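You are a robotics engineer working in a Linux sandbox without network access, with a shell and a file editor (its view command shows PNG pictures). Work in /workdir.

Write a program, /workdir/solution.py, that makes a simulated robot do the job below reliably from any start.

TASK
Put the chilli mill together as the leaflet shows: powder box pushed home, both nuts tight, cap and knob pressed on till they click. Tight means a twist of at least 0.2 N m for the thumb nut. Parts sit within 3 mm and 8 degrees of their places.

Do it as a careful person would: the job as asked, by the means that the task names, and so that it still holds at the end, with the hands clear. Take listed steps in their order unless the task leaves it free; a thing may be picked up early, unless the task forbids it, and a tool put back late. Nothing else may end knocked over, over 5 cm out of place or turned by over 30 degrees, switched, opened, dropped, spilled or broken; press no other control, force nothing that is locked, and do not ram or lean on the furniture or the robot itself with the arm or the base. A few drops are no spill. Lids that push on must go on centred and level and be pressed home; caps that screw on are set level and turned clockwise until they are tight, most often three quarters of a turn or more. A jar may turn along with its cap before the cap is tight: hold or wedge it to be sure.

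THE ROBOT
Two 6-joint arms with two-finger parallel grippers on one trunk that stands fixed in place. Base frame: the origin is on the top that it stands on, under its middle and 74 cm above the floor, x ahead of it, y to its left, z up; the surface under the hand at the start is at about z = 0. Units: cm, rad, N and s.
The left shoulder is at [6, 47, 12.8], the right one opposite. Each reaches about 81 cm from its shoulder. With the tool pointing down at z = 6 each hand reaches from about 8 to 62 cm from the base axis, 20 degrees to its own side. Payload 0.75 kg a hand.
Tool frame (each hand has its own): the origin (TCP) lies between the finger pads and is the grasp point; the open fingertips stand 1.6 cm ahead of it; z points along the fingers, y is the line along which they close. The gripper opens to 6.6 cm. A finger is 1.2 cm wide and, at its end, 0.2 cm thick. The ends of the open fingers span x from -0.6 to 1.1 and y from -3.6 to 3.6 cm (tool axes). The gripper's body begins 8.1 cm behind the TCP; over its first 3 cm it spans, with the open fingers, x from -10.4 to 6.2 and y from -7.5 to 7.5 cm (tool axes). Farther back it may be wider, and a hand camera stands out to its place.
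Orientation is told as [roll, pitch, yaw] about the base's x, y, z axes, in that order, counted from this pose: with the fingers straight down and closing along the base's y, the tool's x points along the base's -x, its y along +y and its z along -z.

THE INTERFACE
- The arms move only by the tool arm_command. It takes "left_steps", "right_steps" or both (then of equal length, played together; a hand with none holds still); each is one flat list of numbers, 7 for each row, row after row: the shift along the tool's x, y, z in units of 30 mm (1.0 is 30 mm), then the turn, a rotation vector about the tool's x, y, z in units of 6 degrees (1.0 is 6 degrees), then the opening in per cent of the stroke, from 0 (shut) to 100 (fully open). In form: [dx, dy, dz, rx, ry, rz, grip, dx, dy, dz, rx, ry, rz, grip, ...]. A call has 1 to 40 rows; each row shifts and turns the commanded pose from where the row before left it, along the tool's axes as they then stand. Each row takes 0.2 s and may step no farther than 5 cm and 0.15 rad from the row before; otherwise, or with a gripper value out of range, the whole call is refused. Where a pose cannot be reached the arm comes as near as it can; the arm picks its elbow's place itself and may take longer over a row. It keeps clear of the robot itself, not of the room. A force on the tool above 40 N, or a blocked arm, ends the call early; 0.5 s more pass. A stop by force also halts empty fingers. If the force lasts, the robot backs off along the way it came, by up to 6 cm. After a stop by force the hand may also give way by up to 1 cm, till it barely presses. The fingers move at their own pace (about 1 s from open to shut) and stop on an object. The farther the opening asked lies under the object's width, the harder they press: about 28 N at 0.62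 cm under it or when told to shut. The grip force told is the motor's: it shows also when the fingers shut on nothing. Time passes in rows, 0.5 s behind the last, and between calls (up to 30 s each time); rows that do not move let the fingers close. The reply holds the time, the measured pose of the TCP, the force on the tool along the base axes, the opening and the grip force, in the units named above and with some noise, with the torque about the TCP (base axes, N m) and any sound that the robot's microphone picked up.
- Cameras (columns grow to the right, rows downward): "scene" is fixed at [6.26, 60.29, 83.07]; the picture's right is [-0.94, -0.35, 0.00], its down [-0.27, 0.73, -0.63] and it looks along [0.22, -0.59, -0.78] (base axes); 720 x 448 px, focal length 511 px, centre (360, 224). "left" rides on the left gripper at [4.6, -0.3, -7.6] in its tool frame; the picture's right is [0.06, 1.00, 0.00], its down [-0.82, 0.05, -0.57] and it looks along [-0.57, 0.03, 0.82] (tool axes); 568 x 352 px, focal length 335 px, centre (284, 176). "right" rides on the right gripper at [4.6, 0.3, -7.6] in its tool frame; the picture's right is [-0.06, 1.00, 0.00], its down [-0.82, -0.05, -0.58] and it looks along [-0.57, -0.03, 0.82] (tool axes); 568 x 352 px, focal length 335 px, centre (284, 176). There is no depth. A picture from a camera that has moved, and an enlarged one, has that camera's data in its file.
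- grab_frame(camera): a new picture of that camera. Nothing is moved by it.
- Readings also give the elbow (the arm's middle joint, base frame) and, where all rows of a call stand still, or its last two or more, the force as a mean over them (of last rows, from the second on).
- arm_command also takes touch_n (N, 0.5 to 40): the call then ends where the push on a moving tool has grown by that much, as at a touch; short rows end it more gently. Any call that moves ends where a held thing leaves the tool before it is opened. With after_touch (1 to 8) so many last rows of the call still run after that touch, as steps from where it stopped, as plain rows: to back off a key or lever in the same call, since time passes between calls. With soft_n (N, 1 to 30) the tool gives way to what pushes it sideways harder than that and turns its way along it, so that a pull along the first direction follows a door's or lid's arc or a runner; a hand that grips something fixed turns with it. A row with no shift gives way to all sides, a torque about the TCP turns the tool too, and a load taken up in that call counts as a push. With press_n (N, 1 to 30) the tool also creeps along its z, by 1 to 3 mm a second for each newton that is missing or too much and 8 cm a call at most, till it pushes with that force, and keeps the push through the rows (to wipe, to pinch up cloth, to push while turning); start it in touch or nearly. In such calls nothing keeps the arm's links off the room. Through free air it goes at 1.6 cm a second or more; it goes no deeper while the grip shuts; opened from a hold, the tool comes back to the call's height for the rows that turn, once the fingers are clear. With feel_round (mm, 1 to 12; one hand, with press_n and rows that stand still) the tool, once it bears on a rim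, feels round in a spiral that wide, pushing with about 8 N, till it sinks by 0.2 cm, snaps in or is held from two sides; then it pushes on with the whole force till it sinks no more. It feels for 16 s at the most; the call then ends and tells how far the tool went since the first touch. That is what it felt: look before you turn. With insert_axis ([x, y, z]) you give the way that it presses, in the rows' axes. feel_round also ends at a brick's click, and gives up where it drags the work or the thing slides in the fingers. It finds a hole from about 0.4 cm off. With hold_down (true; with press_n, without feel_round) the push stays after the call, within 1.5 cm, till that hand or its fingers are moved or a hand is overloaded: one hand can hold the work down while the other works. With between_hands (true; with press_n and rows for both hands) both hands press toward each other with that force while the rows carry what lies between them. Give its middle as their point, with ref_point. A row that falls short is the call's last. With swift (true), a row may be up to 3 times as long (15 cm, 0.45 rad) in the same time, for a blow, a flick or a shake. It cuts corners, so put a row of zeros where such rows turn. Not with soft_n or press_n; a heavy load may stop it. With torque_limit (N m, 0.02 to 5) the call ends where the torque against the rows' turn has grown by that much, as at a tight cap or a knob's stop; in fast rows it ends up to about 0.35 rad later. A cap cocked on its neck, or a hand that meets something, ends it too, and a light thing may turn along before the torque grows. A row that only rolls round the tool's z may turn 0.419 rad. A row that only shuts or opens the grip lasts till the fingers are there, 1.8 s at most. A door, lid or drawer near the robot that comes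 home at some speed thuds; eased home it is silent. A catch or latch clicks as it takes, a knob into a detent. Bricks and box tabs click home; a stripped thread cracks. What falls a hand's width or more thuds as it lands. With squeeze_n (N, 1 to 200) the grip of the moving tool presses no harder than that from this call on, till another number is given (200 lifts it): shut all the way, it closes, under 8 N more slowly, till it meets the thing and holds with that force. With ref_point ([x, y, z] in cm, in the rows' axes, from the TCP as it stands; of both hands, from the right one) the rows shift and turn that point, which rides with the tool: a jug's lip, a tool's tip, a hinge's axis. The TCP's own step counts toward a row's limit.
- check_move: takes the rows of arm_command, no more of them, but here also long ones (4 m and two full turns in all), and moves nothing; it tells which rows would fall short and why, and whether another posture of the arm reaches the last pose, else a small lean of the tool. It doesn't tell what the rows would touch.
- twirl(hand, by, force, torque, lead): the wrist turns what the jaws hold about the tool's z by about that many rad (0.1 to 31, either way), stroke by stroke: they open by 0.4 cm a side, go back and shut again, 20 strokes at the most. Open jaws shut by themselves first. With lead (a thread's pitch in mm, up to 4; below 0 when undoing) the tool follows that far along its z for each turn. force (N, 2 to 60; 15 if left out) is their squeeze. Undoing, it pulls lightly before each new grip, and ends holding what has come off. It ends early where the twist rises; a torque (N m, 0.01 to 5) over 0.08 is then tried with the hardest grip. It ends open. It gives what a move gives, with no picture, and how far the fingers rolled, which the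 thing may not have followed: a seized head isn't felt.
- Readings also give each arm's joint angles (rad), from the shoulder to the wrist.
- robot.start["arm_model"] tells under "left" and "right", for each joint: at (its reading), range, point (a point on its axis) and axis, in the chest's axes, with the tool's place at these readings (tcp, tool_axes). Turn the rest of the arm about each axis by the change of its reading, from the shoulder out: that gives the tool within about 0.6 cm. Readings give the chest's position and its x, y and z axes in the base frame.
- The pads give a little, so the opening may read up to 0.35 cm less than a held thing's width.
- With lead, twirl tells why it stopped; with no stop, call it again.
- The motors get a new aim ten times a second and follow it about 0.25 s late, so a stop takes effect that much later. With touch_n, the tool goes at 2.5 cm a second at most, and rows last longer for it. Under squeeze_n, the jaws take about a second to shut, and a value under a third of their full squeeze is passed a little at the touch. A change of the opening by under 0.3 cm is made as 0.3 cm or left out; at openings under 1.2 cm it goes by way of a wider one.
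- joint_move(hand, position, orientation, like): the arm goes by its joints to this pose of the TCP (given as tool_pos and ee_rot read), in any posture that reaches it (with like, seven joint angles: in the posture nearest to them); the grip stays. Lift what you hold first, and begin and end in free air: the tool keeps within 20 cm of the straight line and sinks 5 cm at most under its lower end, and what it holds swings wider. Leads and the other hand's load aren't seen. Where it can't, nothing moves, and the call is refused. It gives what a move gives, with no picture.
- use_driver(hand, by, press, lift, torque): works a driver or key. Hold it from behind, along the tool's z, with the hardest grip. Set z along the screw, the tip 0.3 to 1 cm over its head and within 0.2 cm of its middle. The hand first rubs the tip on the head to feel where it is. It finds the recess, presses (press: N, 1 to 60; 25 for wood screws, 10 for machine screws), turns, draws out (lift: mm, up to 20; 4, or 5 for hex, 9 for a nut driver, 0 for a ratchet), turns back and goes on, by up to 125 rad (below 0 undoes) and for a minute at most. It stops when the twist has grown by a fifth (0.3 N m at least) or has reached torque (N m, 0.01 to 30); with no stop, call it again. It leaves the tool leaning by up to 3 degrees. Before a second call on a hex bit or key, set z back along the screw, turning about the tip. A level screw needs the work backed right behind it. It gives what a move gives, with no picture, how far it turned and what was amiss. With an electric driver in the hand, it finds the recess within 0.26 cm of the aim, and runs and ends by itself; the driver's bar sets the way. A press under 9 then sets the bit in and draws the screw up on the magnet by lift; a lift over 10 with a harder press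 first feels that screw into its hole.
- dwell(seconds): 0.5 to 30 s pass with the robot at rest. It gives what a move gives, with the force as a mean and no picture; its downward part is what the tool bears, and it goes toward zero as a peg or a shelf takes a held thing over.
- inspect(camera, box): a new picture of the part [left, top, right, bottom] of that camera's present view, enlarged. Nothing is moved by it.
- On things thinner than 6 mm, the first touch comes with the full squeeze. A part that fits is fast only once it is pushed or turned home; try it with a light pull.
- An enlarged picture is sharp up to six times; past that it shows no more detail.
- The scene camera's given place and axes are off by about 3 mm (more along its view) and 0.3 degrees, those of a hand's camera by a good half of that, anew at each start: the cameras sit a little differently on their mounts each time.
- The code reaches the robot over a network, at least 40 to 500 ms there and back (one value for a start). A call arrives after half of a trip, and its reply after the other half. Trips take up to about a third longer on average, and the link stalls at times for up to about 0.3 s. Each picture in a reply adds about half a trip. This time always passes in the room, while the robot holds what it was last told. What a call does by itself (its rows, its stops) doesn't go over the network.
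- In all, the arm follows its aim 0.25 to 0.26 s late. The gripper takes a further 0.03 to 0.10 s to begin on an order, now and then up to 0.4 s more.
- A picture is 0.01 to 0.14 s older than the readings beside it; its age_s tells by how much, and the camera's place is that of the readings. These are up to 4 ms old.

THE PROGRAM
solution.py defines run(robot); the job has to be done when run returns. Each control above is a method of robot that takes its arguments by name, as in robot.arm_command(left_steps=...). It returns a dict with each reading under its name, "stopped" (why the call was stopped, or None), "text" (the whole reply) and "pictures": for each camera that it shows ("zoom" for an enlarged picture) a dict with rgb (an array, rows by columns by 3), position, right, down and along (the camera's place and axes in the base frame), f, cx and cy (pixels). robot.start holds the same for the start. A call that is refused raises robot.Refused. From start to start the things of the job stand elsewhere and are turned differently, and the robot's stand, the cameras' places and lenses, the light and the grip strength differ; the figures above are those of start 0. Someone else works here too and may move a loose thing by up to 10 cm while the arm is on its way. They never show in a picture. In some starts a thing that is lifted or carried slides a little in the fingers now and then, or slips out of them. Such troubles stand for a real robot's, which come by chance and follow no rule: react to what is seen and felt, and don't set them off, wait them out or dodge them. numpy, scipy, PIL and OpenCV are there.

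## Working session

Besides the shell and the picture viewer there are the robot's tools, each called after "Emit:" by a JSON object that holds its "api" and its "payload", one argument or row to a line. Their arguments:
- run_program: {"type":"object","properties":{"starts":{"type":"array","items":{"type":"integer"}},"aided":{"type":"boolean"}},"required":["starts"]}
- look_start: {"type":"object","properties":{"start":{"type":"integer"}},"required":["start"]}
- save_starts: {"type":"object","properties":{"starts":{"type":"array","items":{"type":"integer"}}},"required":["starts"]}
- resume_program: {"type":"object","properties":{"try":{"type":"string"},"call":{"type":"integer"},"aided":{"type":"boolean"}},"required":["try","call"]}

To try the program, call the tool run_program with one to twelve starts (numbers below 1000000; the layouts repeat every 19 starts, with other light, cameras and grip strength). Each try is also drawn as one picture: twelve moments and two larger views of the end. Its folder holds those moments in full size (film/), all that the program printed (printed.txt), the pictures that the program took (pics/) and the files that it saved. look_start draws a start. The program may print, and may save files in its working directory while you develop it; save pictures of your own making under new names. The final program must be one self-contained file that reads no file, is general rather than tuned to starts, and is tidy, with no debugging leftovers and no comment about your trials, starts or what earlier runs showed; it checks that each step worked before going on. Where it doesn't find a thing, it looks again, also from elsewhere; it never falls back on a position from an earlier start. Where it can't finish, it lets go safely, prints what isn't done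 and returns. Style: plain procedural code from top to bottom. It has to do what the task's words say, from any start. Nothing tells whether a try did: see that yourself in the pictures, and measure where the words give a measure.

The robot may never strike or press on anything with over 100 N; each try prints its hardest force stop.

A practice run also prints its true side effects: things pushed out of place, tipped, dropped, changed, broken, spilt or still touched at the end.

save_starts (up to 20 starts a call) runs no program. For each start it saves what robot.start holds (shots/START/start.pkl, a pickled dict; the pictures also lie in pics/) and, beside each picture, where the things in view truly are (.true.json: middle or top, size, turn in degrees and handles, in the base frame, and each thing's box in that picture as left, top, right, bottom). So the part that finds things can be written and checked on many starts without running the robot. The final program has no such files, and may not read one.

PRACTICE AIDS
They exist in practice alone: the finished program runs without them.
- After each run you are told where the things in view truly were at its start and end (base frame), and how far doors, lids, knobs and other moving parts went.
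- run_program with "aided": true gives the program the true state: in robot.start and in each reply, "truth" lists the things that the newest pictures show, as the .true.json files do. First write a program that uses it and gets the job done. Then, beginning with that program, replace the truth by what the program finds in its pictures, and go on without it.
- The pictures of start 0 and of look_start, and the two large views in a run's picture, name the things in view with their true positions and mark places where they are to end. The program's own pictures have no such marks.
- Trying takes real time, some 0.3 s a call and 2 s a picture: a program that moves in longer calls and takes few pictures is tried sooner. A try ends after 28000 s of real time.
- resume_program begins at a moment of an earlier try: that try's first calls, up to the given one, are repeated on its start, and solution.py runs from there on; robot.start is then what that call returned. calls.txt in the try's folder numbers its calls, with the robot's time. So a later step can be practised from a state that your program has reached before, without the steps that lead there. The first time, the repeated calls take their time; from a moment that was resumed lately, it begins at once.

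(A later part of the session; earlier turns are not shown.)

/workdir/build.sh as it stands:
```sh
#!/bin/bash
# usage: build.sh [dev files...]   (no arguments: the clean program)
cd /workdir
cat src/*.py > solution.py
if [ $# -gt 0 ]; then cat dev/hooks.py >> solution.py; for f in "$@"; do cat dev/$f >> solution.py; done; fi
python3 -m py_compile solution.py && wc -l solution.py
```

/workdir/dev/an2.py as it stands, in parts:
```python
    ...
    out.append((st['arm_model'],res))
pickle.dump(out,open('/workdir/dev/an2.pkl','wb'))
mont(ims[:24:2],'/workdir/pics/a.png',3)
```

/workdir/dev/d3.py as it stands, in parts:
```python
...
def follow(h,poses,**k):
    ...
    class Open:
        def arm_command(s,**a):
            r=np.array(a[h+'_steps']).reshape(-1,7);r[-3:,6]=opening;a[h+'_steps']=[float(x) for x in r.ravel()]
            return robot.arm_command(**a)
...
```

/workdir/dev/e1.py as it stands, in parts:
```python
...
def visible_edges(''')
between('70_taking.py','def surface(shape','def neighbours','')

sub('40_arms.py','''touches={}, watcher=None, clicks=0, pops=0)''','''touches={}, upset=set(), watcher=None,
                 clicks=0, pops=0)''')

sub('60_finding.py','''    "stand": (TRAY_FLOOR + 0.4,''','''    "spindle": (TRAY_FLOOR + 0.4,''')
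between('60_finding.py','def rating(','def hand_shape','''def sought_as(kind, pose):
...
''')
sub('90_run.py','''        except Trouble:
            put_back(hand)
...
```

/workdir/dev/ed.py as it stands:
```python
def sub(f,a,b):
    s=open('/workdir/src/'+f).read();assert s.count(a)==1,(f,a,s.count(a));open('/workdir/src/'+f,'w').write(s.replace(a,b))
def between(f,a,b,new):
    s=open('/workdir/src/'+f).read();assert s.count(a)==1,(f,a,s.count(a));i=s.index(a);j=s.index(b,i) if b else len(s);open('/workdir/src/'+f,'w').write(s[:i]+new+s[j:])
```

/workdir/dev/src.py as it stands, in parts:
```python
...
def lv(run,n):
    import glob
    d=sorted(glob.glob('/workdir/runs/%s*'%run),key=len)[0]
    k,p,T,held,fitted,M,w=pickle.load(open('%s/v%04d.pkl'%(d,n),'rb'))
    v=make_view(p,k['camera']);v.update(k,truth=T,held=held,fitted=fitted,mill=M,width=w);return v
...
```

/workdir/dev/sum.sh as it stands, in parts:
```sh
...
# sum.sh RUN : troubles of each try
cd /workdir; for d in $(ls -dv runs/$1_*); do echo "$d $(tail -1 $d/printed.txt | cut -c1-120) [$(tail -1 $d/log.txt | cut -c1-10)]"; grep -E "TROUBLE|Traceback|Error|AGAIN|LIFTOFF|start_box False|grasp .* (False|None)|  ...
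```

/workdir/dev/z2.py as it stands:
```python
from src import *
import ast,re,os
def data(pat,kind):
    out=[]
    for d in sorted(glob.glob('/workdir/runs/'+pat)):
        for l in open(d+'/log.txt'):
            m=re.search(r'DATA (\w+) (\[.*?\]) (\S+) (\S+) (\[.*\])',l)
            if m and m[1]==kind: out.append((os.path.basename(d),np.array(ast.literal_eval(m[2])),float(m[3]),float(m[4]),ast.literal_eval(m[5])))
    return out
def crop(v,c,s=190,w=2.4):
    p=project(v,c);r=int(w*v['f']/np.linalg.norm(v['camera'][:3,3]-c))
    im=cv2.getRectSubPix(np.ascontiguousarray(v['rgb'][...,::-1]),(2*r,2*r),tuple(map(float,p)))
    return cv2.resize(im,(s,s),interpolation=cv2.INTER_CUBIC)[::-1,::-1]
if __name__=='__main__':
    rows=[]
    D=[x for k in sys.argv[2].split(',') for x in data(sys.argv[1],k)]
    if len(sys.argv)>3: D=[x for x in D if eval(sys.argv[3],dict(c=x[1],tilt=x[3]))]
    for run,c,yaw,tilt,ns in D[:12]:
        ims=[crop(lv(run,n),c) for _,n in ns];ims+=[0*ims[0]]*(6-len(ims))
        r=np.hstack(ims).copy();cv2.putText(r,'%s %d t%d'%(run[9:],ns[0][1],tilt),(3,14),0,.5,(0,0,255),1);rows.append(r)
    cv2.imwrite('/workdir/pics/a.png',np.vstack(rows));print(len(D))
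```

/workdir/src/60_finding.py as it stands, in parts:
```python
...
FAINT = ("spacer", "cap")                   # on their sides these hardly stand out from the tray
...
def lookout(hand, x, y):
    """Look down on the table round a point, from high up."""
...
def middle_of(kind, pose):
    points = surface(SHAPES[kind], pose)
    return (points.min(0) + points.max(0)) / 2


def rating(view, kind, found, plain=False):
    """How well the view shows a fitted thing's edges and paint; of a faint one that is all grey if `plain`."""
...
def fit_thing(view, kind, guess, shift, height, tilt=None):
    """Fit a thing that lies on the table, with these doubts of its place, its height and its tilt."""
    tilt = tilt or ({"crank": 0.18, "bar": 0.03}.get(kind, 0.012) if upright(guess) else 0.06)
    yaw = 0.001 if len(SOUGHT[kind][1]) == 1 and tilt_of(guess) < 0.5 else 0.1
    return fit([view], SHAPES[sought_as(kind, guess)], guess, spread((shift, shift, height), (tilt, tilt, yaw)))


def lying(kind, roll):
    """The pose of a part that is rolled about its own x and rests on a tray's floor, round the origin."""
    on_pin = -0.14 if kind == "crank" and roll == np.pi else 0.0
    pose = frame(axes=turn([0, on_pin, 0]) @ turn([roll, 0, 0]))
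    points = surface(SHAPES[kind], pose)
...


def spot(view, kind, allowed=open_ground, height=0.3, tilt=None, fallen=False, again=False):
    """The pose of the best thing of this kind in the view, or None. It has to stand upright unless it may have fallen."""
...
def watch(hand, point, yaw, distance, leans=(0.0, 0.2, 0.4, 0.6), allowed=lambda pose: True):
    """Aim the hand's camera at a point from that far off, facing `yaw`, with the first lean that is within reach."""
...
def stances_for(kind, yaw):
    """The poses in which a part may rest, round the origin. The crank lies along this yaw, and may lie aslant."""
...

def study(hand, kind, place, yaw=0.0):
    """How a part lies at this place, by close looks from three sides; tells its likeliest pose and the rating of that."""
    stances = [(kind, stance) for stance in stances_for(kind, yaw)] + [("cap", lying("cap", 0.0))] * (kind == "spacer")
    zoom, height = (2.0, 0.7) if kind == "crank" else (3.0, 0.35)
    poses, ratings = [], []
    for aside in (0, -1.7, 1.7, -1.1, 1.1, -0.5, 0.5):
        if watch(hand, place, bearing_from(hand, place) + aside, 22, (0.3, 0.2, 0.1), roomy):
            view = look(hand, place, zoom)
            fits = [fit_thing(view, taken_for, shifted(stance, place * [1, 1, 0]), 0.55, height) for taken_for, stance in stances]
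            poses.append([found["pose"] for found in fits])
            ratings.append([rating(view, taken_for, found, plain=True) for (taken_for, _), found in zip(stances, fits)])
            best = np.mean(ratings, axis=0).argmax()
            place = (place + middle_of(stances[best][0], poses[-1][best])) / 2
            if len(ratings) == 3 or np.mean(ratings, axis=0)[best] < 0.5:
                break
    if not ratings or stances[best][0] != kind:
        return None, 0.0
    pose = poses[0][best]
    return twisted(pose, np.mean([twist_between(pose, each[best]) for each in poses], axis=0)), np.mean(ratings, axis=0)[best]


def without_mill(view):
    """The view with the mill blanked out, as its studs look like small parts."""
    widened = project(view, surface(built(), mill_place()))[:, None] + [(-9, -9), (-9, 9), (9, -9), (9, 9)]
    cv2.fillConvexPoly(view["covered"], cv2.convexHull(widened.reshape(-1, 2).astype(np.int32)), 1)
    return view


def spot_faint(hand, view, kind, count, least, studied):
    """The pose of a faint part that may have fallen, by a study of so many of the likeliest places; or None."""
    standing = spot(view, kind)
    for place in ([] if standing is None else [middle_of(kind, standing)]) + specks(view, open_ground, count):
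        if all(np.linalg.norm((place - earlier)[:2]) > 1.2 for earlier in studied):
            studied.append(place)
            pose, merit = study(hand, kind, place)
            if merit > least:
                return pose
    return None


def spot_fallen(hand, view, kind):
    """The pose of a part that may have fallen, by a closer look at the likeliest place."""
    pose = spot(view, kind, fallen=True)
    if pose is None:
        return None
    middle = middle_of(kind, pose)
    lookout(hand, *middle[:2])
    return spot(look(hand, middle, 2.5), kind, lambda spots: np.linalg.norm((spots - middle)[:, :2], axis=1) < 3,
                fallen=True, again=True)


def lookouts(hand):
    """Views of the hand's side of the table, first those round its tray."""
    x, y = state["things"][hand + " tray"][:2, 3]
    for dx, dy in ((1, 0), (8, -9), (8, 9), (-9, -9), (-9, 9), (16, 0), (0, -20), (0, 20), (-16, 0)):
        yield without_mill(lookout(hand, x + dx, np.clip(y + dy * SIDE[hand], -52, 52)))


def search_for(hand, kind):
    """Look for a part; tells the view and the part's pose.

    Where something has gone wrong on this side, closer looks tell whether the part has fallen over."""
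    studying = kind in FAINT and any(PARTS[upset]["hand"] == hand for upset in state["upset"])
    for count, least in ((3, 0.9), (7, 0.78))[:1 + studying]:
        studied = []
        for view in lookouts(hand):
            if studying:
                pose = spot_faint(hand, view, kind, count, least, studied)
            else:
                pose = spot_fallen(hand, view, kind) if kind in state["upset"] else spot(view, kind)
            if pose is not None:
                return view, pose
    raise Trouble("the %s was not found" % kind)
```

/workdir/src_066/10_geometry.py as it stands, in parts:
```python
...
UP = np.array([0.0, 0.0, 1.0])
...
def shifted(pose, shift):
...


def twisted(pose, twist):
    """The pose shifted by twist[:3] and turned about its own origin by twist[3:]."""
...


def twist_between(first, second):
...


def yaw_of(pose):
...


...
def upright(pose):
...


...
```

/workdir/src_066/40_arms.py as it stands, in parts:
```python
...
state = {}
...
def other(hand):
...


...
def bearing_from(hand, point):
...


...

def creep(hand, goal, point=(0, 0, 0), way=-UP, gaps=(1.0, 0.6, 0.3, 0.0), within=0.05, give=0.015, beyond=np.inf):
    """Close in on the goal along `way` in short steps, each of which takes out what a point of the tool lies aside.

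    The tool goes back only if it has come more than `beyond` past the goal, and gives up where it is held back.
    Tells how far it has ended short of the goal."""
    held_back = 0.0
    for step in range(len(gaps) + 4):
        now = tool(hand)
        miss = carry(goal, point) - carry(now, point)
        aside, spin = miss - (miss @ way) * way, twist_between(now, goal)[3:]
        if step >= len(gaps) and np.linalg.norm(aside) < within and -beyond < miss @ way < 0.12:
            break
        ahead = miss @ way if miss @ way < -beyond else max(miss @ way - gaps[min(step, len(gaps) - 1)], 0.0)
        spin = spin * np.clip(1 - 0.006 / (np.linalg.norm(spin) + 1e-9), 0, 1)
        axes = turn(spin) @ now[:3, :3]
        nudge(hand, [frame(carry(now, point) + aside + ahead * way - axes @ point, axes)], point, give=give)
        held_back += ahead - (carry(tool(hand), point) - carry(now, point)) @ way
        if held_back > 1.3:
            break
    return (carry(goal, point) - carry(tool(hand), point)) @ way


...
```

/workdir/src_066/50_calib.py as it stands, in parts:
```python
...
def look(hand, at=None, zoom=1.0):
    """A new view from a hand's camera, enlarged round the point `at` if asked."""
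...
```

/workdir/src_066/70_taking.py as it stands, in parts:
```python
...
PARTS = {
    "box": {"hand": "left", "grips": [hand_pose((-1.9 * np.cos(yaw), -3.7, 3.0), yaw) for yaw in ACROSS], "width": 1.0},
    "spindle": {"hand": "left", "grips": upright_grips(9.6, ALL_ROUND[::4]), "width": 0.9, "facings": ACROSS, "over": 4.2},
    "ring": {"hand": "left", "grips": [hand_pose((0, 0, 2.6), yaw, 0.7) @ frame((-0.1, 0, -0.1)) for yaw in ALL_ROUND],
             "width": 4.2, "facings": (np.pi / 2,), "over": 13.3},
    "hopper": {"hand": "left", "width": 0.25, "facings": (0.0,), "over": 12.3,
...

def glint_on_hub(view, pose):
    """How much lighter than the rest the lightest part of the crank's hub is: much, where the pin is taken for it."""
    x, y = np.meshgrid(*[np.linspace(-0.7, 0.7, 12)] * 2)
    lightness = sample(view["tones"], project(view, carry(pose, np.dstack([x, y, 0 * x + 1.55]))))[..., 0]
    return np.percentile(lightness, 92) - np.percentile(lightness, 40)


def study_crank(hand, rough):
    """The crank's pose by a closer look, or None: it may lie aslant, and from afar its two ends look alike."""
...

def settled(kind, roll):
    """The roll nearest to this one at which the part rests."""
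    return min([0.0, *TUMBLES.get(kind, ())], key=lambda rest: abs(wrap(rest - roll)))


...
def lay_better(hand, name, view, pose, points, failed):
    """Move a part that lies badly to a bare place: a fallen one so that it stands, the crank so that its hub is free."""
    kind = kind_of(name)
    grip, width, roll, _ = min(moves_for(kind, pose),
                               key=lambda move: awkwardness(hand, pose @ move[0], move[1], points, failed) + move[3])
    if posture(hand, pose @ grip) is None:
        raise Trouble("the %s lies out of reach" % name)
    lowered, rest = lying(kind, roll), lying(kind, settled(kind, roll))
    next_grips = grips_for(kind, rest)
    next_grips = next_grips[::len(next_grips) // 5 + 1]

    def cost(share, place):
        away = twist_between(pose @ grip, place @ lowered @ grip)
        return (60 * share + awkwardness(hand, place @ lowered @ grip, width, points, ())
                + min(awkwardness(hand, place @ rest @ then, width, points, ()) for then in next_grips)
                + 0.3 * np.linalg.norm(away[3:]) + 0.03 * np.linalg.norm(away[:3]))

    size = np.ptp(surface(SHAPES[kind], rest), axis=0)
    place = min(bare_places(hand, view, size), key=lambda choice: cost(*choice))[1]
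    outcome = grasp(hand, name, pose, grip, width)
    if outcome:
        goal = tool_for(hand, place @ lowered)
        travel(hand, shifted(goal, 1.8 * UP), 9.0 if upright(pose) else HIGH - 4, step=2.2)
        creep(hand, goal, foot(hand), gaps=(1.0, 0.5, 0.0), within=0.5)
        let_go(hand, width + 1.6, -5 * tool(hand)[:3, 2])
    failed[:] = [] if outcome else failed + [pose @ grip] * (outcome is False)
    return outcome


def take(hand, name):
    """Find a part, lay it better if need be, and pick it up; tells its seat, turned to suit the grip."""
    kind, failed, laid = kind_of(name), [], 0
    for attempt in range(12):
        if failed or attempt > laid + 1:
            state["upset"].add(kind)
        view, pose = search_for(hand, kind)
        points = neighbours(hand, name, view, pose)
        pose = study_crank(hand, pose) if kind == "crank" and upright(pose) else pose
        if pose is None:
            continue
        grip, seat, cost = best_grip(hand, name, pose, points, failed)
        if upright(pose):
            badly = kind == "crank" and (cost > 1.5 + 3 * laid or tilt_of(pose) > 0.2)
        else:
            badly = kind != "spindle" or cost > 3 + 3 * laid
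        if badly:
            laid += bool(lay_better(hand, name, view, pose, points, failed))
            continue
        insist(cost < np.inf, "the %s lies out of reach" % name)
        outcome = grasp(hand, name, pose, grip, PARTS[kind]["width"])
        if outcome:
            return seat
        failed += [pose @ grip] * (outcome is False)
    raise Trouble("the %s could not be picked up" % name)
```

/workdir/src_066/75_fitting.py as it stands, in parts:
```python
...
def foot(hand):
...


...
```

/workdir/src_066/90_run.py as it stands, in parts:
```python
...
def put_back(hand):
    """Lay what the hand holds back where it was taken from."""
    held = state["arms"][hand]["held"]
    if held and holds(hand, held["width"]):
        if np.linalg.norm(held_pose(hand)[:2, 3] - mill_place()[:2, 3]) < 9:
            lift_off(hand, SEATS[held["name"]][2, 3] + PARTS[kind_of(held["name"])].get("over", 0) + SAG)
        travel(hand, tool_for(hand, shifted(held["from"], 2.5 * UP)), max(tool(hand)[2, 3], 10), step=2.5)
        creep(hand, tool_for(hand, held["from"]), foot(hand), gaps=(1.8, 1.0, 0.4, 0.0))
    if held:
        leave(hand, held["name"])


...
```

```bash
cd /workdir && python3 - <<'EOF'
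import sys;sys.path.insert(0,'/workdir/dev')
from ed import *
between('60_finding.py','def study(hand','def without_mill(','''def study(hand, kind, place, yaw=0.0):
    """How a part lies at this place, by close looks from three sides; tells its likeliest pose and the rating of that.

    The cap is tried as well where the spacer is sought, so as not to take the one for the other."""
    stances = [(kind, stance) for stance in stances_for(kind, yaw)] + [("cap", lying("cap", 0.0))] * (kind == "spacer")
    zoom, height, tilt = (2.0, 0.7, None) if kind == "crank" else (3.0, 0.35, 0.06 if kind == "nut" else None)
    poses, ratings = [], []
    for aside in (0, -1.7, 1.7, -1.1, 1.1, -0.5, 0.5):
        if watch(hand, place, bearing_from(hand, place) + aside, 22, (0.3, 0.2, 0.1), roomy):
            view = look(hand, place, zoom)
            fits = [fit_thing(view, part, shifted(stance, place * [1, 1, 0]), 0.55, height, tilt) for part, stance in stances]
            poses.append([found["pose"] for found in fits])
            ratings.append([rating(view, part, found, plain=True) for (part, _), found in zip(stances, fits)])
            best = np.mean(ratings, axis=0).argmax()
            place = (place + middle_of(stances[best][0], poses[-1][best])) / 2
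            if len(ratings) == 3 or np.mean(ratings, axis=0)[best] < 0.5:
                break
    if not ratings or stances[best][0] != kind:
        return None, 0.0
    pose = poses[0][best]
    return twisted(pose, np.mean([twist_between(pose, each[best]) for each in poses], axis=0)), np.mean(ratings, axis=0)[best]


''')
between('60_finding.py','def spot_fallen(','def lookouts(','''def spot_closely(hand, view, kind):
    """The pose of the best part of this kind in the view, or None; made sure of by closer looks where it may lie badly."""
    upset = kind in state["upset"]
    rough = spot(view, kind, fallen=upset)
    if rough is None or not (upset or kind == "crank"):
        return rough
    middle = middle_of(kind, rough)
    pose, merit = study(hand, kind, middle, yaw_of(rough)) if kind in ("nut", "crank") else (None, 0.0)
    if pose is not None:
        return pose if merit > 1.2 else None
    lookout(hand, *middle[:2])
    return spot(look(hand, middle, 2.5), kind, lambda spots: np.linalg.norm((spots - middle)[:, :2], axis=1) < 3,
                fallen=upset, again=True)


''')
sub('60_finding.py','''            if studying:
                pose = spot_faint(hand, view, kind, count, least, studied)
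            else:
                pose = spot_fallen(hand, view, kind) if kind in state["upset"] else spot(view, kind)
''','''            pose = spot_faint(hand, view, kind, count, least, studied) if studying else spot_closely(hand, view, kind)
''')
between('70_taking.py','def glint_on_hub(','def settled(','')
sub('70_taking.py','''        pose = study_crank(hand, pose) if kind == "crank" and upright(pose) else pose
        if pose is None:
            continue
''','')
sub('70_taking.py','creep(hand, goal, foot(hand), gaps=(1.0, 0.5, 0.0), within=0.5)','creep(hand, goal, foot(hand), gaps=(1.2, 0.8, 0.4, 0.0), within=0.5, patience=0.5)')
sub('40_arms.py','''def creep(hand, goal, point=(0, 0, 0), way=-UP, gaps=(1.0, 0.6, 0.3, 0.0), within=0.05, give=0.015, beyond=np.inf):''',
'''def creep(hand, goal, point=(0, 0, 0), way=-UP, gaps=(1.0, 0.6, 0.3, 0.0), within=0.05, give=0.015, beyond=np.inf,
          patience=1.3):''')
sub('40_arms.py','''    The tool goes back only if it has come more than `beyond` past the goal, and gives up where it is held back.
    Tells how far it has ended short of the goal."""''','''    The tool goes back only if it has come more than `beyond` past the goal, and gives up where it has been held back
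    by more than `patience`. Tells how far it has ended short of the goal."""''')
sub('40_arms.py','if held_back > 1.3:','if held_back > patience:')
sub('90_run.py','gaps=(1.8, 1.0, 0.4, 0.0))','gaps=(1.8, 1.0, 0.4, 0.0), patience=0.7)')
EOF
cd dev; cat > b9.py <<'EOF'
from z2 import *
import src
kind=sys.argv[1];rng=np.random.default_rng(0);out=[]
for k in sys.argv[2].split(','):
  for run,c,yaw,tilt,ns in data('06[457]*',k):
    V=[lv(run,n) for t,n in ns if t=='side']
    if not V: continue
    src.watch=lambda *a:len(V)>0;src.look=lambda *a:V.pop(0);src.bearing_from=lambda *a:0
    pose,m=study('right',kind,c+np.r_[rng.normal(size=2)*.3,0],0)
    t=None if pose is None else int(np.degrees(np.arccos(pose[2,2])))
    if k!=kind: out.append((int(tilt),round(float(m),2)))
    elif t is None or abs(t-tilt)>10 or m<1.1: print(k,run[9:],ns[0][1],tilt,t,'%.2f'%m,flush=True)
print(out)
EOF
(OMP_NUM_THREADS=1 python3 b9.py nut nut > /tmp/b5s.txt 2>&1; OMP_NUM_THREADS=1 python3 b9.py spacer spacer >> /tmp/b5s.txt 2>&1 &) ; OMP_NUM_THREADS=1 python3 b9.py spacer cap > /tmp/b5c.txt 2>&1; sleep 10; cat /tmp/b5s.txt /tmp/b5c.txt
```

```text
[]
spacer 124 292 90.0 90 0.90
spacer 124 315 90.0 89 0.82
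[]
[(0, 0.0), (0, 0.0), (0, 0.0), (0, 0.0), (0, 0.0), (87, 0.76), (0, 0.0), (87, 0.85), (87, 0.96), (0, 0.0), (0, 0.0), (0, 0.0), (87, 0.95), (87, 1.03), (87, 1.02), (87, 0.95), (0, 0.0), (87, 1.06), (90, 0.97), (87, 0.86), (87, 1.02), (87, 1.01), (0, 0.0), (0, 0.0), (87, 0.86), (87, 0.89), (87, 0.87), (87, 0.73), (0, 0.0), (0, 0.0), (89, 0.82), (87, 0.86), (87, 0.72), (87, 0.85), (0, 0.0), (0, 0.0), (87, 0.77), (0, 0.0), (87, 1.07), (87, 1.01)]
```

```bash
cd /workdir && python3 - <<'EOF'
import sys;sys.path.insert(0,'/workdir/dev')
from ed import *
sub('60_finding.py','''    stances = [(kind, stance) for stance in stances_for(kind, yaw)] + [("cap", lying("cap", 0.0))] * (kind == "spacer")
''','''    stances = [(part, stance) for part in (FAINT if kind == "spacer" else [kind]) for stance in stances_for(part, yaw)]
''')
EOF
cd dev; (OMP_NUM_THREADS=1 python3 b9.py spacer spacer > /tmp/b5s.txt 2>&1 &) ; OMP_NUM_THREADS=1 python3 b9.py spacer cap > /tmp/b5c.txt 2>&1; sleep 10; cat /tmp/b5s.txt /tmp/b5c.txt; cd ..; sed -n '/^def take(/,$p' src/70_taking.py; grep -n "study_crank\|glint" dev/hooks.py src/*
```

```text
spacer 124 292 90.0 90 0.90
spacer 124 315 90.0 89 0.82
[]
[(0, 0.0), (0, 0.0), (0, 0.0), (0, 0.0), (0, 0.0), (87, 0.0), (0, 0.0), (87, 0.0), (87, 0.0), (0, 0.0), (0, 0.0), (0, 0.0), (87, 0.0), (87, 0.0), (87, 0.0), (87, 0.0), (0, 0.0), (87, 0.0), (90, 0.0), (87, 0.0), (87, 0.0), (87, 0.0), (0, 0.0), (0, 0.0), (87, 0.0), (87, 0.0), (87, 0.0), (87, 0.0), (0, 0.0), (0, 0.0), (89, 0.0), (87, 0.0), (87, 0.0), (87, 0.0), (0, 0.0), (0, 0.0), (87, 0.0), (0, 0.0), (87, 0.0), (87, 0.0)]
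def take(hand, name):
    """Find a part, lay it better if need be, and pick it up; tells its seat, turned to suit the grip."""
    kind, failed, laid = kind_of(name), [], 0
    for attempt in range(12):
        if failed or attempt > laid + 1:
            state["upset"].add(kind)
        view, pose = search_for(hand, kind)
        points = neighbours(hand, name, view, pose)
        grip, seat, cost = best_grip(hand, name, pose, points, failed)
        if upright(pose):
            badly = kind == "crank" and (cost > 1.5 + 3 * laid or tilt_of(pose) > 0.2)
        else:
            badly = kind != "spindle" or cost > 3 + 3 * laid
        if badly:
            laid += bool(lay_better(hand, name, view, pose, points, failed))
            continue
        insist(cost < np.inf, "the %s lies out of reach" % name)
        outcome = grasp(hand, name, pose, grip, PARTS[kind]["width"])
        if outcome:
            return seat
        failed += [pose @ grip] * (outcome is False)
    raise Trouble("the %s could not be picked up" % name)
```

```bash
cd /workdir && python3 - <<'EOF'
import sys;sys.path.insert(0,'/workdir/dev')
from ed import *
sub('60_finding.py','''def spot_faint(''','''def may_have_fallen(hand, kind):
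    """Whether something has gone wrong with such a part or, if a fall hardly changes its looks, with any on its side."""
    return kind in state["upset"] or kind in ("nut", *FAINT) and any(PARTS[part]["hand"] == hand for part in state["upset"])


def spot_faint(''')
sub('60_finding.py','upset = kind in state["upset"]\n','upset = may_have_fallen(hand, kind)\n')
sub('60_finding.py','''    """Look for a part; tells the view and the part's pose.

    Where something has gone wrong on this side, closer looks tell whether the part has fallen over."""
    studying = kind in FAINT and any(PARTS[upset]["hand"] == hand for upset in state["upset"])
''','''    """Look for a part, and for a faint one that may have fallen twice, the second time more thoroughly.

    Tells the view and the part's pose."""
    studying = kind in FAINT and may_have_fallen(hand, kind)
''')
EOF
cat > dev/d3b.py <<'EOF'
SEED=1;ALWAYS=['box','spindle','ring','hopper','knob'];SOME=['first nut','crank','bar'];COUNT=1
EOF
./build.sh d3.py d3b.py
```

```text
2461 solution.py
```

Emit:
{"api": "run_program", "payload": {
  "starts": [140,128,135,117,121],
  "aided": true
}}

```text
start 140: the program ran to its end; ended at 677 s after 361 calls; force stops 1, the hardest at 48 N; side effects: none; picture: runs/068_start140/film.png
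truly, at the start (base frame, cm): chilli mill middle [36.8, -6.8, 7.9], turned -92.0 degrees; powder box middle [31.2, 12.2, 2.4], turned -90.0 degrees; burr spindle middle [45.3, 9.8, 7.5], turned -90.0 degrees; ring burr middle [30.2, 24.2, 1.5], turned -90.0 degrees; brass hopper middle [42.7, 22.8, 2.8], turned -90.0 degrees; red bridge bar middle [45.0, -31.0, 1.6], turned -90.0 degrees; white spacer middle [29.0, -39.0, 1.4], turned -90.0 degrees; black crank middle [48.3, -46.6, 2.5], turned 1.0 degrees; thumb nut middle [29.0, -26.0, 1.1], turned -90.0 degrees; thumb nut middle [29.0, -32.5, 1.1], turned -90.0 degrees; domed cap middle [29.0, -45.0, 1.4], turned -90.0 degrees; wooden crank knob middle [38.5, -44.0, 2.2], turned -90.0 degrees; crank tray middle [36.5, -36.0, 0.7], turned -90.0 degrees; burr tray middle [37.2, 19.8, 1.2], turned -90.0 degrees; leaflet middle [63.4, -7.0, 13.3], turned -92.0 degrees
truly, at the end (base frame, cm): chilli mill middle [16.8, -1.9, 7.9], turned 168.0 degrees; powder box middle [17.1, 0.2, 3.5], turned 168.0 degrees; ring burr middle [38.1, 30.5, 1.5], turned -115.0 degrees; brass hopper middle [50.0, 30.4, 4.0], turned -96.0 degrees; red bridge bar middle [45.0, -31.0, 1.6], turned -90.0 degrees; white spacer middle [29.0, -39.0, 1.4], turned -90.0 degrees; black crank middle [48.3, -46.6, 2.5], turned 1.0 degrees; thumb nut middle [29.0, -26.0, 1.1], turned -90.0 degrees; thumb nut middle [29.0, -32.5, 1.1], turned -90.0 degrees; domed cap middle [29.0, -45.0, 1.4], turned -90.0 degrees; wooden crank knob middle [38.5, -44.0, 2.2], turned -90.0 degrees; crank tray middle [36.5, -36.0, 0.7], turned -90.0 degrees; burr tray middle [40.7, 16.1, 1.2], turned -107.0 degrees
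{'box': 1, 'spindle': 1, 'ring': 1, 'hopper': 1, 'knob': 1, np.str_('bar'): 1}
Stopped: the spindle was not found. Not done: spindle, ring, hopper, bar, first nut, second nut, spacer, crank, cap, knob.

start 128: the program ran to its end; ended at 1437 s after 792 calls; force stops 0; side effects: none; picture: runs/068_start128/film.png
truly, at the start (base frame, cm): chilli mill middle [37.4, 4.2, 7.9], turned -102.0 degrees; powder box middle [25.3, 25.3, 2.4], turned -92.0 degrees; burr spindle middle [39.3, 22.3, 7.5], turned -92.0 degrees; brass hopper middle [37.3, 35.4, 2.8], turned -92.0 degrees; red bridge bar middle [40.0, -21.0, 1.6], turned -90.0 degrees; white spacer middle [24.0, -29.0, 1.4], turned -90.0 degrees; black crank middle [34.9, -43.3, 2.4], turned -110.0 degrees; thumb nut middle [24.0, -16.0, 1.1], turned -90.0 degrees; thumb nut middle [24.0, -22.5, 1.1], turned -90.0 degrees; domed cap middle [24.0, -35.0, 1.4], turned -90.0 degrees; wooden crank knob middle [33.5, -34.0, 2.2], turned -90.0 degrees; crank tray middle [31.5, -26.0, 0.7], turned -90.0 degrees; leaflet middle [57.6, 3.2, 13.3], turned -90.0 degrees; burr tray middle [31.7, 32.6, 1.2], turned -92.0 degrees
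truly, at the end (base frame, cm): chilli mill middle [20.3, -0.6, 7.9], turned 170.0 degrees; powder box middle [20.6, 1.6, 3.5], turned 170.0 degrees; burr spindle middle [20.3, -0.6, 12.8], turned -99.0 degrees; ring burr middle [20.3, -0.5, 8.8], turned 96.0 degrees; brass hopper middle [24.8, 26.3, 2.8], turned -30.0 degrees; red bridge bar middle [40.0, -21.7, 1.6], turned -89.0 degrees; white spacer middle [24.3, -30.1, 1.4], turned -89.0 degrees; black crank middle [35.5, -44.2, 2.4], turned -112.0 degrees; thumb nut middle [23.9, -17.2, 1.1], turned -89.0 degrees; thumb nut middle [24.1, -23.7, 1.1], turned -89.0 degrees; domed cap middle [24.4, -36.1, 1.4], turned -89.0 degrees; wooden crank knob middle [33.9, -34.9, 2.2], turned -89.0 degrees; burr tray middle [31.7, 32.6, 1.2], turned -92.0 degrees; crank tray middle [31.7, -27.0, 0.7], turned -88.0 degrees; top lunch tin middle [15.5, -68.5, 2.3], turned -90.0 degrees
{'box': 1, 'spindle': 1, 'ring': 1, 'hopper': 1, 'knob': 1, np.str_('first nut'): 1}
Stopped: the hopper could not be picked up. Not done: hopper, bar, first nut, second nut, spacer, crank, cap, knob.

start 135: the program ran to its end; ended at 1217 s after 801 calls; force stops 1, the hardest at 41 N; side effects: none; picture: runs/068_start135/film.png
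truly, at the start (base frame, cm): chilli mill middle [36.9, -2.2, 7.9], turned 131.0 degrees; powder box middle [30.0, 20.3, 2.4], turned -87.0 degrees; burr spindle middle [44.1, 18.4, 7.5], turned -87.0 degrees; ring burr middle [28.5, 32.3, 1.5], turned -87.0 degrees; brass hopper middle [41.1, 31.3, 2.8], turned -87.0 degrees; red bridge bar middle [45.0, -28.0, 1.6], turned -89.0 degrees; white spacer middle [29.1, -36.2, 1.4], turned -89.0 degrees; black crank middle [51.7, -30.4, 2.4], turned -52.0 degrees; thumb nut middle [28.9, -23.2, 1.1], turned -89.0 degrees; thumb nut middle [29.0, -29.7, 1.1], turned -89.0 degrees; domed cap middle [29.2, -42.2, 1.4], turned -89.0 degrees; wooden crank knob middle [38.7, -41.1, 2.2], turned -89.0 degrees; crank tray middle [36.6, -33.1, 0.7], turned -89.0 degrees; burr tray middle [35.7, 28.1, 1.2], turned -87.0 degrees; leaflet middle [63.2, -1.3, 13.3], turned -91.0 degrees
truly, at the end (base frame, cm): chilli mill middle [18.6, -1.2, 7.9], turned 169.0 degrees; powder box middle [18.9, 0.9, 3.5], turned 169.0 degrees; burr spindle middle [18.6, -1.2, 12.8], turned -127.0 degrees; ring burr middle [25.8, 20.8, 1.5], turned 161.0 degrees; brass hopper middle [41.1, 31.6, 2.8], turned -88.0 degrees; red bridge bar middle [45.0, -28.0, 1.6], turned -89.0 degrees; white spacer middle [29.1, -36.2, 1.4], turned -89.0 degrees; black crank middle [51.7, -30.4, 2.4], turned -52.0 degrees; thumb nut middle [28.9, -23.2, 1.1], turned -89.0 degrees; thumb nut middle [29.0, -29.7, 1.1], turned -89.0 degrees; domed cap middle [29.2, -42.2, 1.4], turned -89.0 degrees; wooden crank knob middle [38.7, -41.1, 2.2], turned -89.0 degrees; burr tray middle [35.7, 28.3, 1.2], turned -88.0 degrees; crank tray middle [36.6, -33.1, 0.7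], turned -89.0 degrees; leaflet middle [63.2, -1.3, 13.3], turned -91.0 degrees
{'box': 1, 'spindle': 1, 'ring': 1, 'hopper': 1, 'knob': 1, np.str_('first nut'): 1}
Stopped: the ring could not be picked up. Not done: ring, hopper, bar, first nut, second nut, spacer, crank, cap, knob.

start 117: the program ran to its end; ended at 1598 s after 876 calls; force stops 0; side effects: none; picture: runs/068_start117/film.png
truly, at the start (base frame, cm): chilli mill middle [31.1, 2.4, 7.9], turned -57.0 degrees; powder box middle [26.1, 24.9, 2.4], turned -90.0 degrees; burr spindle middle [40.1, 22.3, 7.5], turned -90.0 degrees; ring burr middle [25.2, 36.9, 1.5], turned -90.0 degrees; brass hopper middle [37.7, 35.4, 2.8], turned -90.0 degrees; red bridge bar middle [40.0, -21.0, 1.6], turned -90.0 degrees; white spacer middle [24.0, -29.0, 1.4], turned -90.0 degrees; black crank middle [32.9, -25.5, 2.1], turned 30.0 degrees; thumb nut middle [24.0, -16.0, 1.1], turned -90.0 degrees; thumb nut middle [24.0, -22.5, 1.1], turned -90.0 degrees; domed cap middle [24.0, -35.0, 1.4], turned -90.0 degrees; wooden crank knob middle [33.5, -34.0, 2.2], turned -90.0 degrees; crank tray middle [31.5, -26.0, 0.7], turned -90.0 degrees; burr tray middle [32.2, 32.4, 1.2], turned -90.0 degrees; leaflet middle [57.5, 3.5, 13.3], turned -90.0 degrees
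truly, at the end (base frame, cm): chilli mill middle [18.1, -1.0, 7.9], turned 173.0 degrees; powder box middle [18.3, 1.1, 3.5], turned 173.0 degrees; burr spindle middle [18.1, -1.0, 12.8], turned -110.0 degrees; ring burr middle [18.1, -1.0, 8.8], turned 101.0 degrees; brass hopper middle [22.2, 22.9, 3.3], turned -59.0 degrees; red bridge bar middle [40.0, -21.0, 1.6], turned -90.0 degrees; white spacer middle [24.0, -29.0, 1.4], turned -90.0 degrees; black crank middle [32.9, -25.5, 2.1], turned 30.0 degrees; thumb nut middle [24.0, -16.0, 1.1], turned -90.0 degrees; thumb nut middle [24.0, -22.5, 1.1], turned -90.0 degrees; domed cap middle [24.0, -35.0, 1.4], turned -90.0 degrees; wooden crank knob middle [33.5, -34.0, 2.2], turned -90.0 degrees; burr tray middle [32.1, 32.4, 1.2], turned -90.0 degrees; crank tray middle [31.5, -26.0, 0.7], turned -90.0 degrees; top lunch tin middle [15.5, -68.5, 2.3], turned -90.0 degrees
{'box': 1, 'spindle': 1, 'ring': 1, 'hopper': 1, 'knob': 1, np.str_('first nut'): 1}
Stopped: the hopper could not be picked up. Not done: hopper, bar, first nut, second nut, spacer, crank, cap, knob.

start 121: the program ran to its end; ended at 497 s after 368 calls; force stops 0; side effects: none; picture: runs/068_start121/film.png
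truly, at the start (base frame, cm): chilli mill middle [36.8, -6.8, 7.9], turned -92.0 degrees; powder box middle [31.2, 12.2, 2.4], turned -90.0 degrees; burr spindle middle [45.3, 9.8, 7.5], turned -90.0 degrees; ring burr middle [30.2, 24.2, 1.5], turned -90.0 degrees; brass hopper middle [42.7, 22.8, 2.8], turned -90.0 degrees; red bridge bar middle [45.0, -31.0, 1.6], turned -90.0 degrees; white spacer middle [29.0, -39.0, 1.4], turned -90.0 degrees; black crank middle [48.3, -46.6, 2.5], turned 1.0 degrees; thumb nut middle [29.0, -26.0, 1.1], turned -90.0 degrees; thumb nut middle [29.0, -32.5, 1.1], turned -90.0 degrees; domed cap middle [29.0, -45.0, 1.4], turned -90.0 degrees; wooden crank knob middle [38.5, -44.0, 2.2], turned -90.0 degrees; burr tray middle [37.2, 19.8, 1.2], turned -90.0 degrees; crank tray middle [36.5, -36.0, 0.7], turned -90.0 degrees; leaflet middle [63.4, -7.0, 13.3], turned -92.0 degrees
truly, at the end (base frame, cm): chilli mill middle [18.4, -1.9, 7.9], turned 167.0 degrees; powder box middle [18.7, 0.2, 3.5], turned 167.0 degrees; burr spindle middle [18.4, -1.9, 12.8], turned -44.0 degrees; ring burr middle [18.4, -1.9, 8.8], turned 123.0 degrees; brass hopper middle [20.5, 16.5, 3.3], turned -62.0 degrees; red bridge bar middle [45.0, -31.0, 1.6], turned -90.0 degrees; white spacer middle [29.0, -39.0, 1.4], turned -90.0 degrees; black crank middle [48.3, -46.6, 2.5], turned 1.0 degrees; thumb nut middle [29.0, -26.0, 1.1], turned -90.0 degrees; thumb nut middle [29.0, -32.5, 1.1], turned -90.0 degrees; domed cap middle [29.0, -45.0, 1.4], turned -90.0 degrees; wooden crank knob middle [38.5, -44.0, 2.2], turned -90.0 degrees; crank tray middle [36.5, -36.0, 0.7], turned -90.0 degrees; burr tray middle [37.2, 19.8, 1.2], turned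 -90.0 degrees
{'box': 1, 'spindle': 1, 'ring': 1, 'hopper': 1, 'knob': 1, np.str_('crank'): 1}
Stopped: the hopper was not found. Not done: hopper, bar, first nut, second nut, spacer, crank, cap, knob.
```

```bash
cd /workdir && g(){ echo "=== $1"; grep -E "DROP|TROUBLE|  ! |spot |LAY|grasp |NOT THERE|Traceback|AGAIN|LIFTOFF|^.{10} ==" runs/068_start$1/log.txt | grep -v -E "force changed by as much|'heard: snap'\]|Trouble: dropped|heard: thud'\] None" | sed 's/arm_command //; s/; cp is now.*//' | cut -c1-${3:-175} | head -$2; }; g 140 26; g 135 48
```

```text
=== 140
  71   122   grasp box 1.0 True shut 1.02 short -0.00
  72   125 #### DROP box at <23.94 16.26 10.21 y-154.2 t1.0>
  78   137   spot box (27.6 11.7 0.7 roll 0.00 pitch -0.00 xyaw -132) 0.0:1.06 ([26.8, 12.1, 3.1], -131.0, 6, [0.4, 5.8], '@78')
  81   141   spot box (27.4 11.7 0.8 roll -0.03 pitch 0.04 xyaw -132) 0.0:1.65 ([26.8, 12.1, 3.1], -131.0, 6, [0.4, 5.8], '@81')
  97   165   grasp box 1.0 True shut 1.02 short -0.22
 127   212 == box REL [ 0.14 -2.12] y0 t0 z[1.5, 5.5]
 148   247   grasp spindle 0.9 True shut 0.80 short -0.08
 149   250 #### DROP spindle at <25.58 5.10 21.39 y-9.1 t0.9>
 156   260   spot spindle None 0.0:0.89 1.7:0.51 ([27.9, 8.2, 1.8], 99.0, 90, [-0.1, 3.8], '@156')
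 158   266   spot spindle (30.9 4.7 2.0 roll 1.65 pitch -0.01 xyaw 88) 0.0:1.17 1.7:0.89 ([27.9, 8.2, 1.8], 99.0, 90, [-0.1, 3.8], '@158')
 161   270   spot spindle None 0.0:0.09 1.7:0.12 ([27.9, 8.2, 1.8], 99.0, 90, [-0.1, 3.8], '@161')
 163   276   spot spindle None 0.0:0.24 1.7:0.31 ([27.9, 8.2, 1.8], 99.0, 90, [-0.1, 3.8], '@163')
 165   282   spot spindle (23.9 5.7 2.0 roll 1.71 pitch -0.01 xyaw 180) 0.0:1.24 1.7:0.83 ([27.9, 8.2, 1.8], 99.0, 90, [-0.1, 3.8], '@165')
 168   286   spot spindle (23.6 5.4 1.9 roll 1.70 pitch 0.01 xyaw 177) 1.7:0.46 ([27.9, 8.2, 1.8], 99.0, 90, [-0.1, 3.8], '@168')
 183   311   grasp spindle 0.9 False shut 0.29 short -0.07
 185   316   spot spindle (24.4 4.5 2.0 roll 1.65 pitch 0.00 xyaw 89) 0.0:0.81 1.7:0.91 ([28.2, 7.7, 1.8], -179.0, 91, [0.3, 3.3], '@185')
 188   321   spot spindle None 1.7:0.26 ([28.2, 7.7, 1.8], -179.0, 91, [0.3, 3.3], '@188')
 190   326   spot spindle (30.9 4.7 2.0 roll 1.65 pitch -0.01 xyaw 89) 0.0:1.22 1.7:0.90 ([28.2, 7.7, 1.8], -179.0, 91, [0.3, 3.3], '@190')
 193   330   spot spindle None 0.0:0.08 1.7:0.10 ([28.2, 7.7, 1.8], -179.0, 91, [0.3, 3.3], '@193')
 195   336   spot spindle None 0.0:0.20 1.7:0.42 ([28.2, 7.7, 1.8], -179.0, 91, [0.3, 3.3], '@195')
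 197   341   spot spindle (24.0 5.6 2.1 roll 1.67 pitch 0.00 xyaw 180) 0.0:1.18 1.7:0.91 ([28.2, 7.7, 1.8], -179.0, 91, [0.3, 3.3], '@197')
 200   346   spot spindle (24.1 5.5 2.1 roll 1.70 pitch -0.00 xyaw 180) 1.7:0.45 ([28.2, 7.7, 1.8], -179.0, 91, [0.3, 3.3], '@200')
 200   346   LAY spindle (24.1 5.5 2.1 roll 1.70 pitch -0.00 xyaw 180) inf inf inf 5.2 5.1 6.8 3.2 3.2 3.2 8.1 8.2 8.1 4.1 4.0 4.1
 213   367    ! {'squeeze_n': 200} ['stopped in row 1 (left hand): force passed its limit at 48 N (the readings are from after the stop)
 218   377   grasp spindle 0.9 False shut 1.02 short 0.41
 220   381   spot spindle (24.5 4.9 2.0 roll 1.66 pitch 0.00 xyaw 87) 0.0:0.81 1.7:0.91 ([27.3, 7.9, 1.8], -91.0, 90, [0.4, 3.3], '@220')
=== 135
  71    93   grasp box 1.0 True shut 1.02 short -0.25
  72    96 #### DROP box at <24.32 19.49 9.79 y-160.5 t2.0>
  78   108   spot box None 0.0:0.79 ([26.4, 17.1, 3.2], -134.0, 11, [0.4, 6.1], '@78')
  80   111   spot box None 0.0:0.28 ([26.4, 17.1, 3.2], -134.0, 11, [0.4, 6.1], '@80')
  82   114   spot box None  ([26.4, 17.1, 3.2], -134.0, 11, [0.4, 6.1], '@82')
  84   117   spot box (26.9 16.6 0.8 roll 0.00 pitch 0.00 xyaw -133) 0.0:1.03 ([26.4, 17.1, 3.2], -134.0, 11, [0.4, 6.1], '@84')
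  87   119   spot box (26.8 16.6 1.3 roll -0.00 pitch 0.00 xyaw -133) 0.0:1.14 ([26.4, 17.1, 3.2], -134.0, 11, [0.4, 6.1], '@87')
  94   128    ! {} ['stopped in row 1 (left hand): force passed its limit at 41 N (the readings are from after the stop)
  97   133   grasp box 1.0 False shut 0.00 short 2.71
  99   136   spot box None 0.0:0.81 ([27.1, 16.8, 3.2], -136.0, 9, [0.3, 6.1], '@99')
 101   139   spot box None 0.0:0.28 ([27.1, 16.8, 3.2], -136.0, 9, [0.3, 6.1], '@101')
 103   143   spot box None  ([27.1, 16.8, 3.2], -136.0, 9, [0.3, 6.1], '@103')
 105   145   spot box (27.7 16.4 0.7 roll 0.00 pitch -0.00 xyaw -136) 0.0:1.02 ([27.1, 16.8, 3.2], -136.0, 9, [0.3, 6.1], '@105')
 108   148   spot box (27.6 16.4 1.2 roll 0.02 pitch 0.01 xyaw -135) 0.0:1.30 ([27.1, 16.8, 3.2], -136.0, 9, [0.3, 6.1], '@108')
 124   168   grasp box 1.0 True shut 1.02 short -0.23
 154   206 == box REL [ 0.11 -2.12] y0 t0 z[1.5, 5.5]
 171   229   grasp spindle 0.9 True shut 0.80 short -0.15
 172   231 #### DROP spindle at <33.66 10.63 21.69 y-3.9 t0.9>
 179   240   spot spindle None 0.0:0.93 1.7:0.30 ([34.4, 14.6, 1.8], -71.0, 91, [0.2, 3.3], '@179')
 181   245   spot spindle (29.4 12.7 2.0 roll 1.66 pitch -0.01 xyaw 90) 0.0:1.16 1.7:0.82 ([34.4, 14.6, 1.8], -71.0, 91, [0.2, 3.3], '@181')
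 184   249   spot spindle (41.3 16.7 1.9 roll 1.63 pitch -0.02 xyaw -70) 0.0:0.09 1.7:1.18 ([34.4, 14.6, 1.8], -71.0, 91, [0.2, 3.3], '@184')
 184   249   LAY spindle (41.3 16.7 1.9 roll 1.63 pitch -0.02 xyaw -70) 99.5 37.5 160.0 138.2 77.8 187.0 21.8 11.8 13.6 21.9 12.2 46.5 22.6 12.5 14.3
 199   268   grasp spindle 0.9 True shut 0.80 short -0.00
 212   290   spot spindle (36.3 31.0 2.0 roll 1.67 pitch 0.00 xyaw 1) 0.0:0.93 1.7:0.70 ([36.0, 24.4, 1.3], 3.0, 96, [-1.0, 3.7], '@212')
 215   293   spot spindle (37.5 33.2 2.1 roll 1.67 pitch -0.01 xyaw -1) 0.0:0.04 1.7:0.74 ([36.0, 24.4, 1.3], 3.0, 96, [-1.0, 3.7], '@215')
 226   309   grasp spindle 0.9 False shut 0.00 short 1.96
 228   314   spot spindle (21.9 12.5 2.0 roll 1.66 pitch 0.01 xyaw 90) 0.0:0.93 1.7:0.88 ([36.9, 24.6, 1.4], 10.0, 96, [-1.2, 3.9], '@228')
 231   319   spot spindle (37.2 13.0 2.0 roll 1.70 pitch 0.01 xyaw -86) 1.7:0.62 ([36.9, 24.6, 1.4], 10.0, 96, [-1.2, 3.9], '@231')
 231   319   LAY spindle (37.2 13.0 2.0 roll 1.70 pitch 0.01 xyaw -86) 88.1 57.7 130.8 121.1 79.6 145.7 7.0 3.6 14.8 30.6 15.0 52.0 4.2 4.2 4.2
 249   341   grasp spindle 0.9 False shut 0.28 short 0.28
 251   344   spot spindle (37.8 31.3 2.1 roll 1.66 pitch -0.00 xyaw -4) 0.0:0.91 1.7:0.85 ([36.8, 24.8, 1.4], 10.0, 96, [-1.2, 3.9], '@251')
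 254   348   spot spindle (37.9 31.3 2.2 roll 1.66 pitch -0.00 xyaw -5) 0.0:0.01 1.7:0.75 ([36.8, 24.8, 1.4], 10.0, 96, [-1.2, 3.9], '@254')
 269   367   grasp spindle 0.9 True shut 0.80 short -0.06
 296   394 == spindle REL [ 0. -0.] y64 t0 z[6.1, 19.5]
 310   413   grasp ring 4.2 True shut 4.05 short -0.08
 311   417 #### DROP ring at <27.72 18.39 25.13 y-22.4 t3.5>
 317   425   spot ring None 0.0:0.94 1.6:0.25 ([25.8, 20.8, 1.5], 161.0, 0, [0.4, 2.5], '@317')
 319   428   spot ring (44.3 21.0 2.5 roll 1.53 pitch 0.00 xyaw -177) 0.0:0.25 1.6:1.32 ([25.8, 20.8, 1.5], 161.0, 0, [0.4, 2.5], '@319')
 322   430   spot ring (44.0 21.0 2.5 roll 1.62 pitch -0.00 xyaw -177) 0.0:0.26 1.6:1.54 ([25.8, 20.8, 1.5], 161.0, 0, [0.4, 2.5], '@322')
 322   430   LAY ring (44.0 21.0 2.5 roll 1.62 pitch -0.00 xyaw -177) 30.9 41.4 10.8 8.1 9.9 4.8 3.6
 337   448   grasp ring 2.1 False shut 0.00 short -0.02
 339   451   spot ring None 0.0:0.64 1.6:0.78 ([25.8, 20.8, 1.5], 161.0, 0, [0.4, 2.5], '@339')
 341   454   spot ring (44.1 20.9 2.5 roll 1.53 pitch 0.00 xyaw -177) 0.0:0.16 1.6:1.35 ([25.8, 20.8, 1.5], 161.0, 0, [0.4, 2.5], '@341')
 344   456   spot ring (44.3 21.0 2.5 roll 1.61 pitch -0.00 xyaw -178) 0.0:0.24 1.6:1.50 ([25.8, 20.8, 1.5], 161.0, 0, [0.4, 2.5], '@344')
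 344   456   LAY ring (44.3 21.0 2.5 roll 1.61 pitch -0.00 xyaw -178) 36.7 40.7 9.0 8.1 10.0 4.8 7.6
 346   466     seen ring <44.22 19.13 2.58 y2.6 t83.7> 0.00 NOT THERE
 346   466   grasp ring 2.1 None shut 0.00 short 0.00
 348   472   spot ring None 0.0:0.66 1.6:0.65 ([25.8, 20.8, 1.5], 161.0, 0, [0.4, 2.5], '@348')
```

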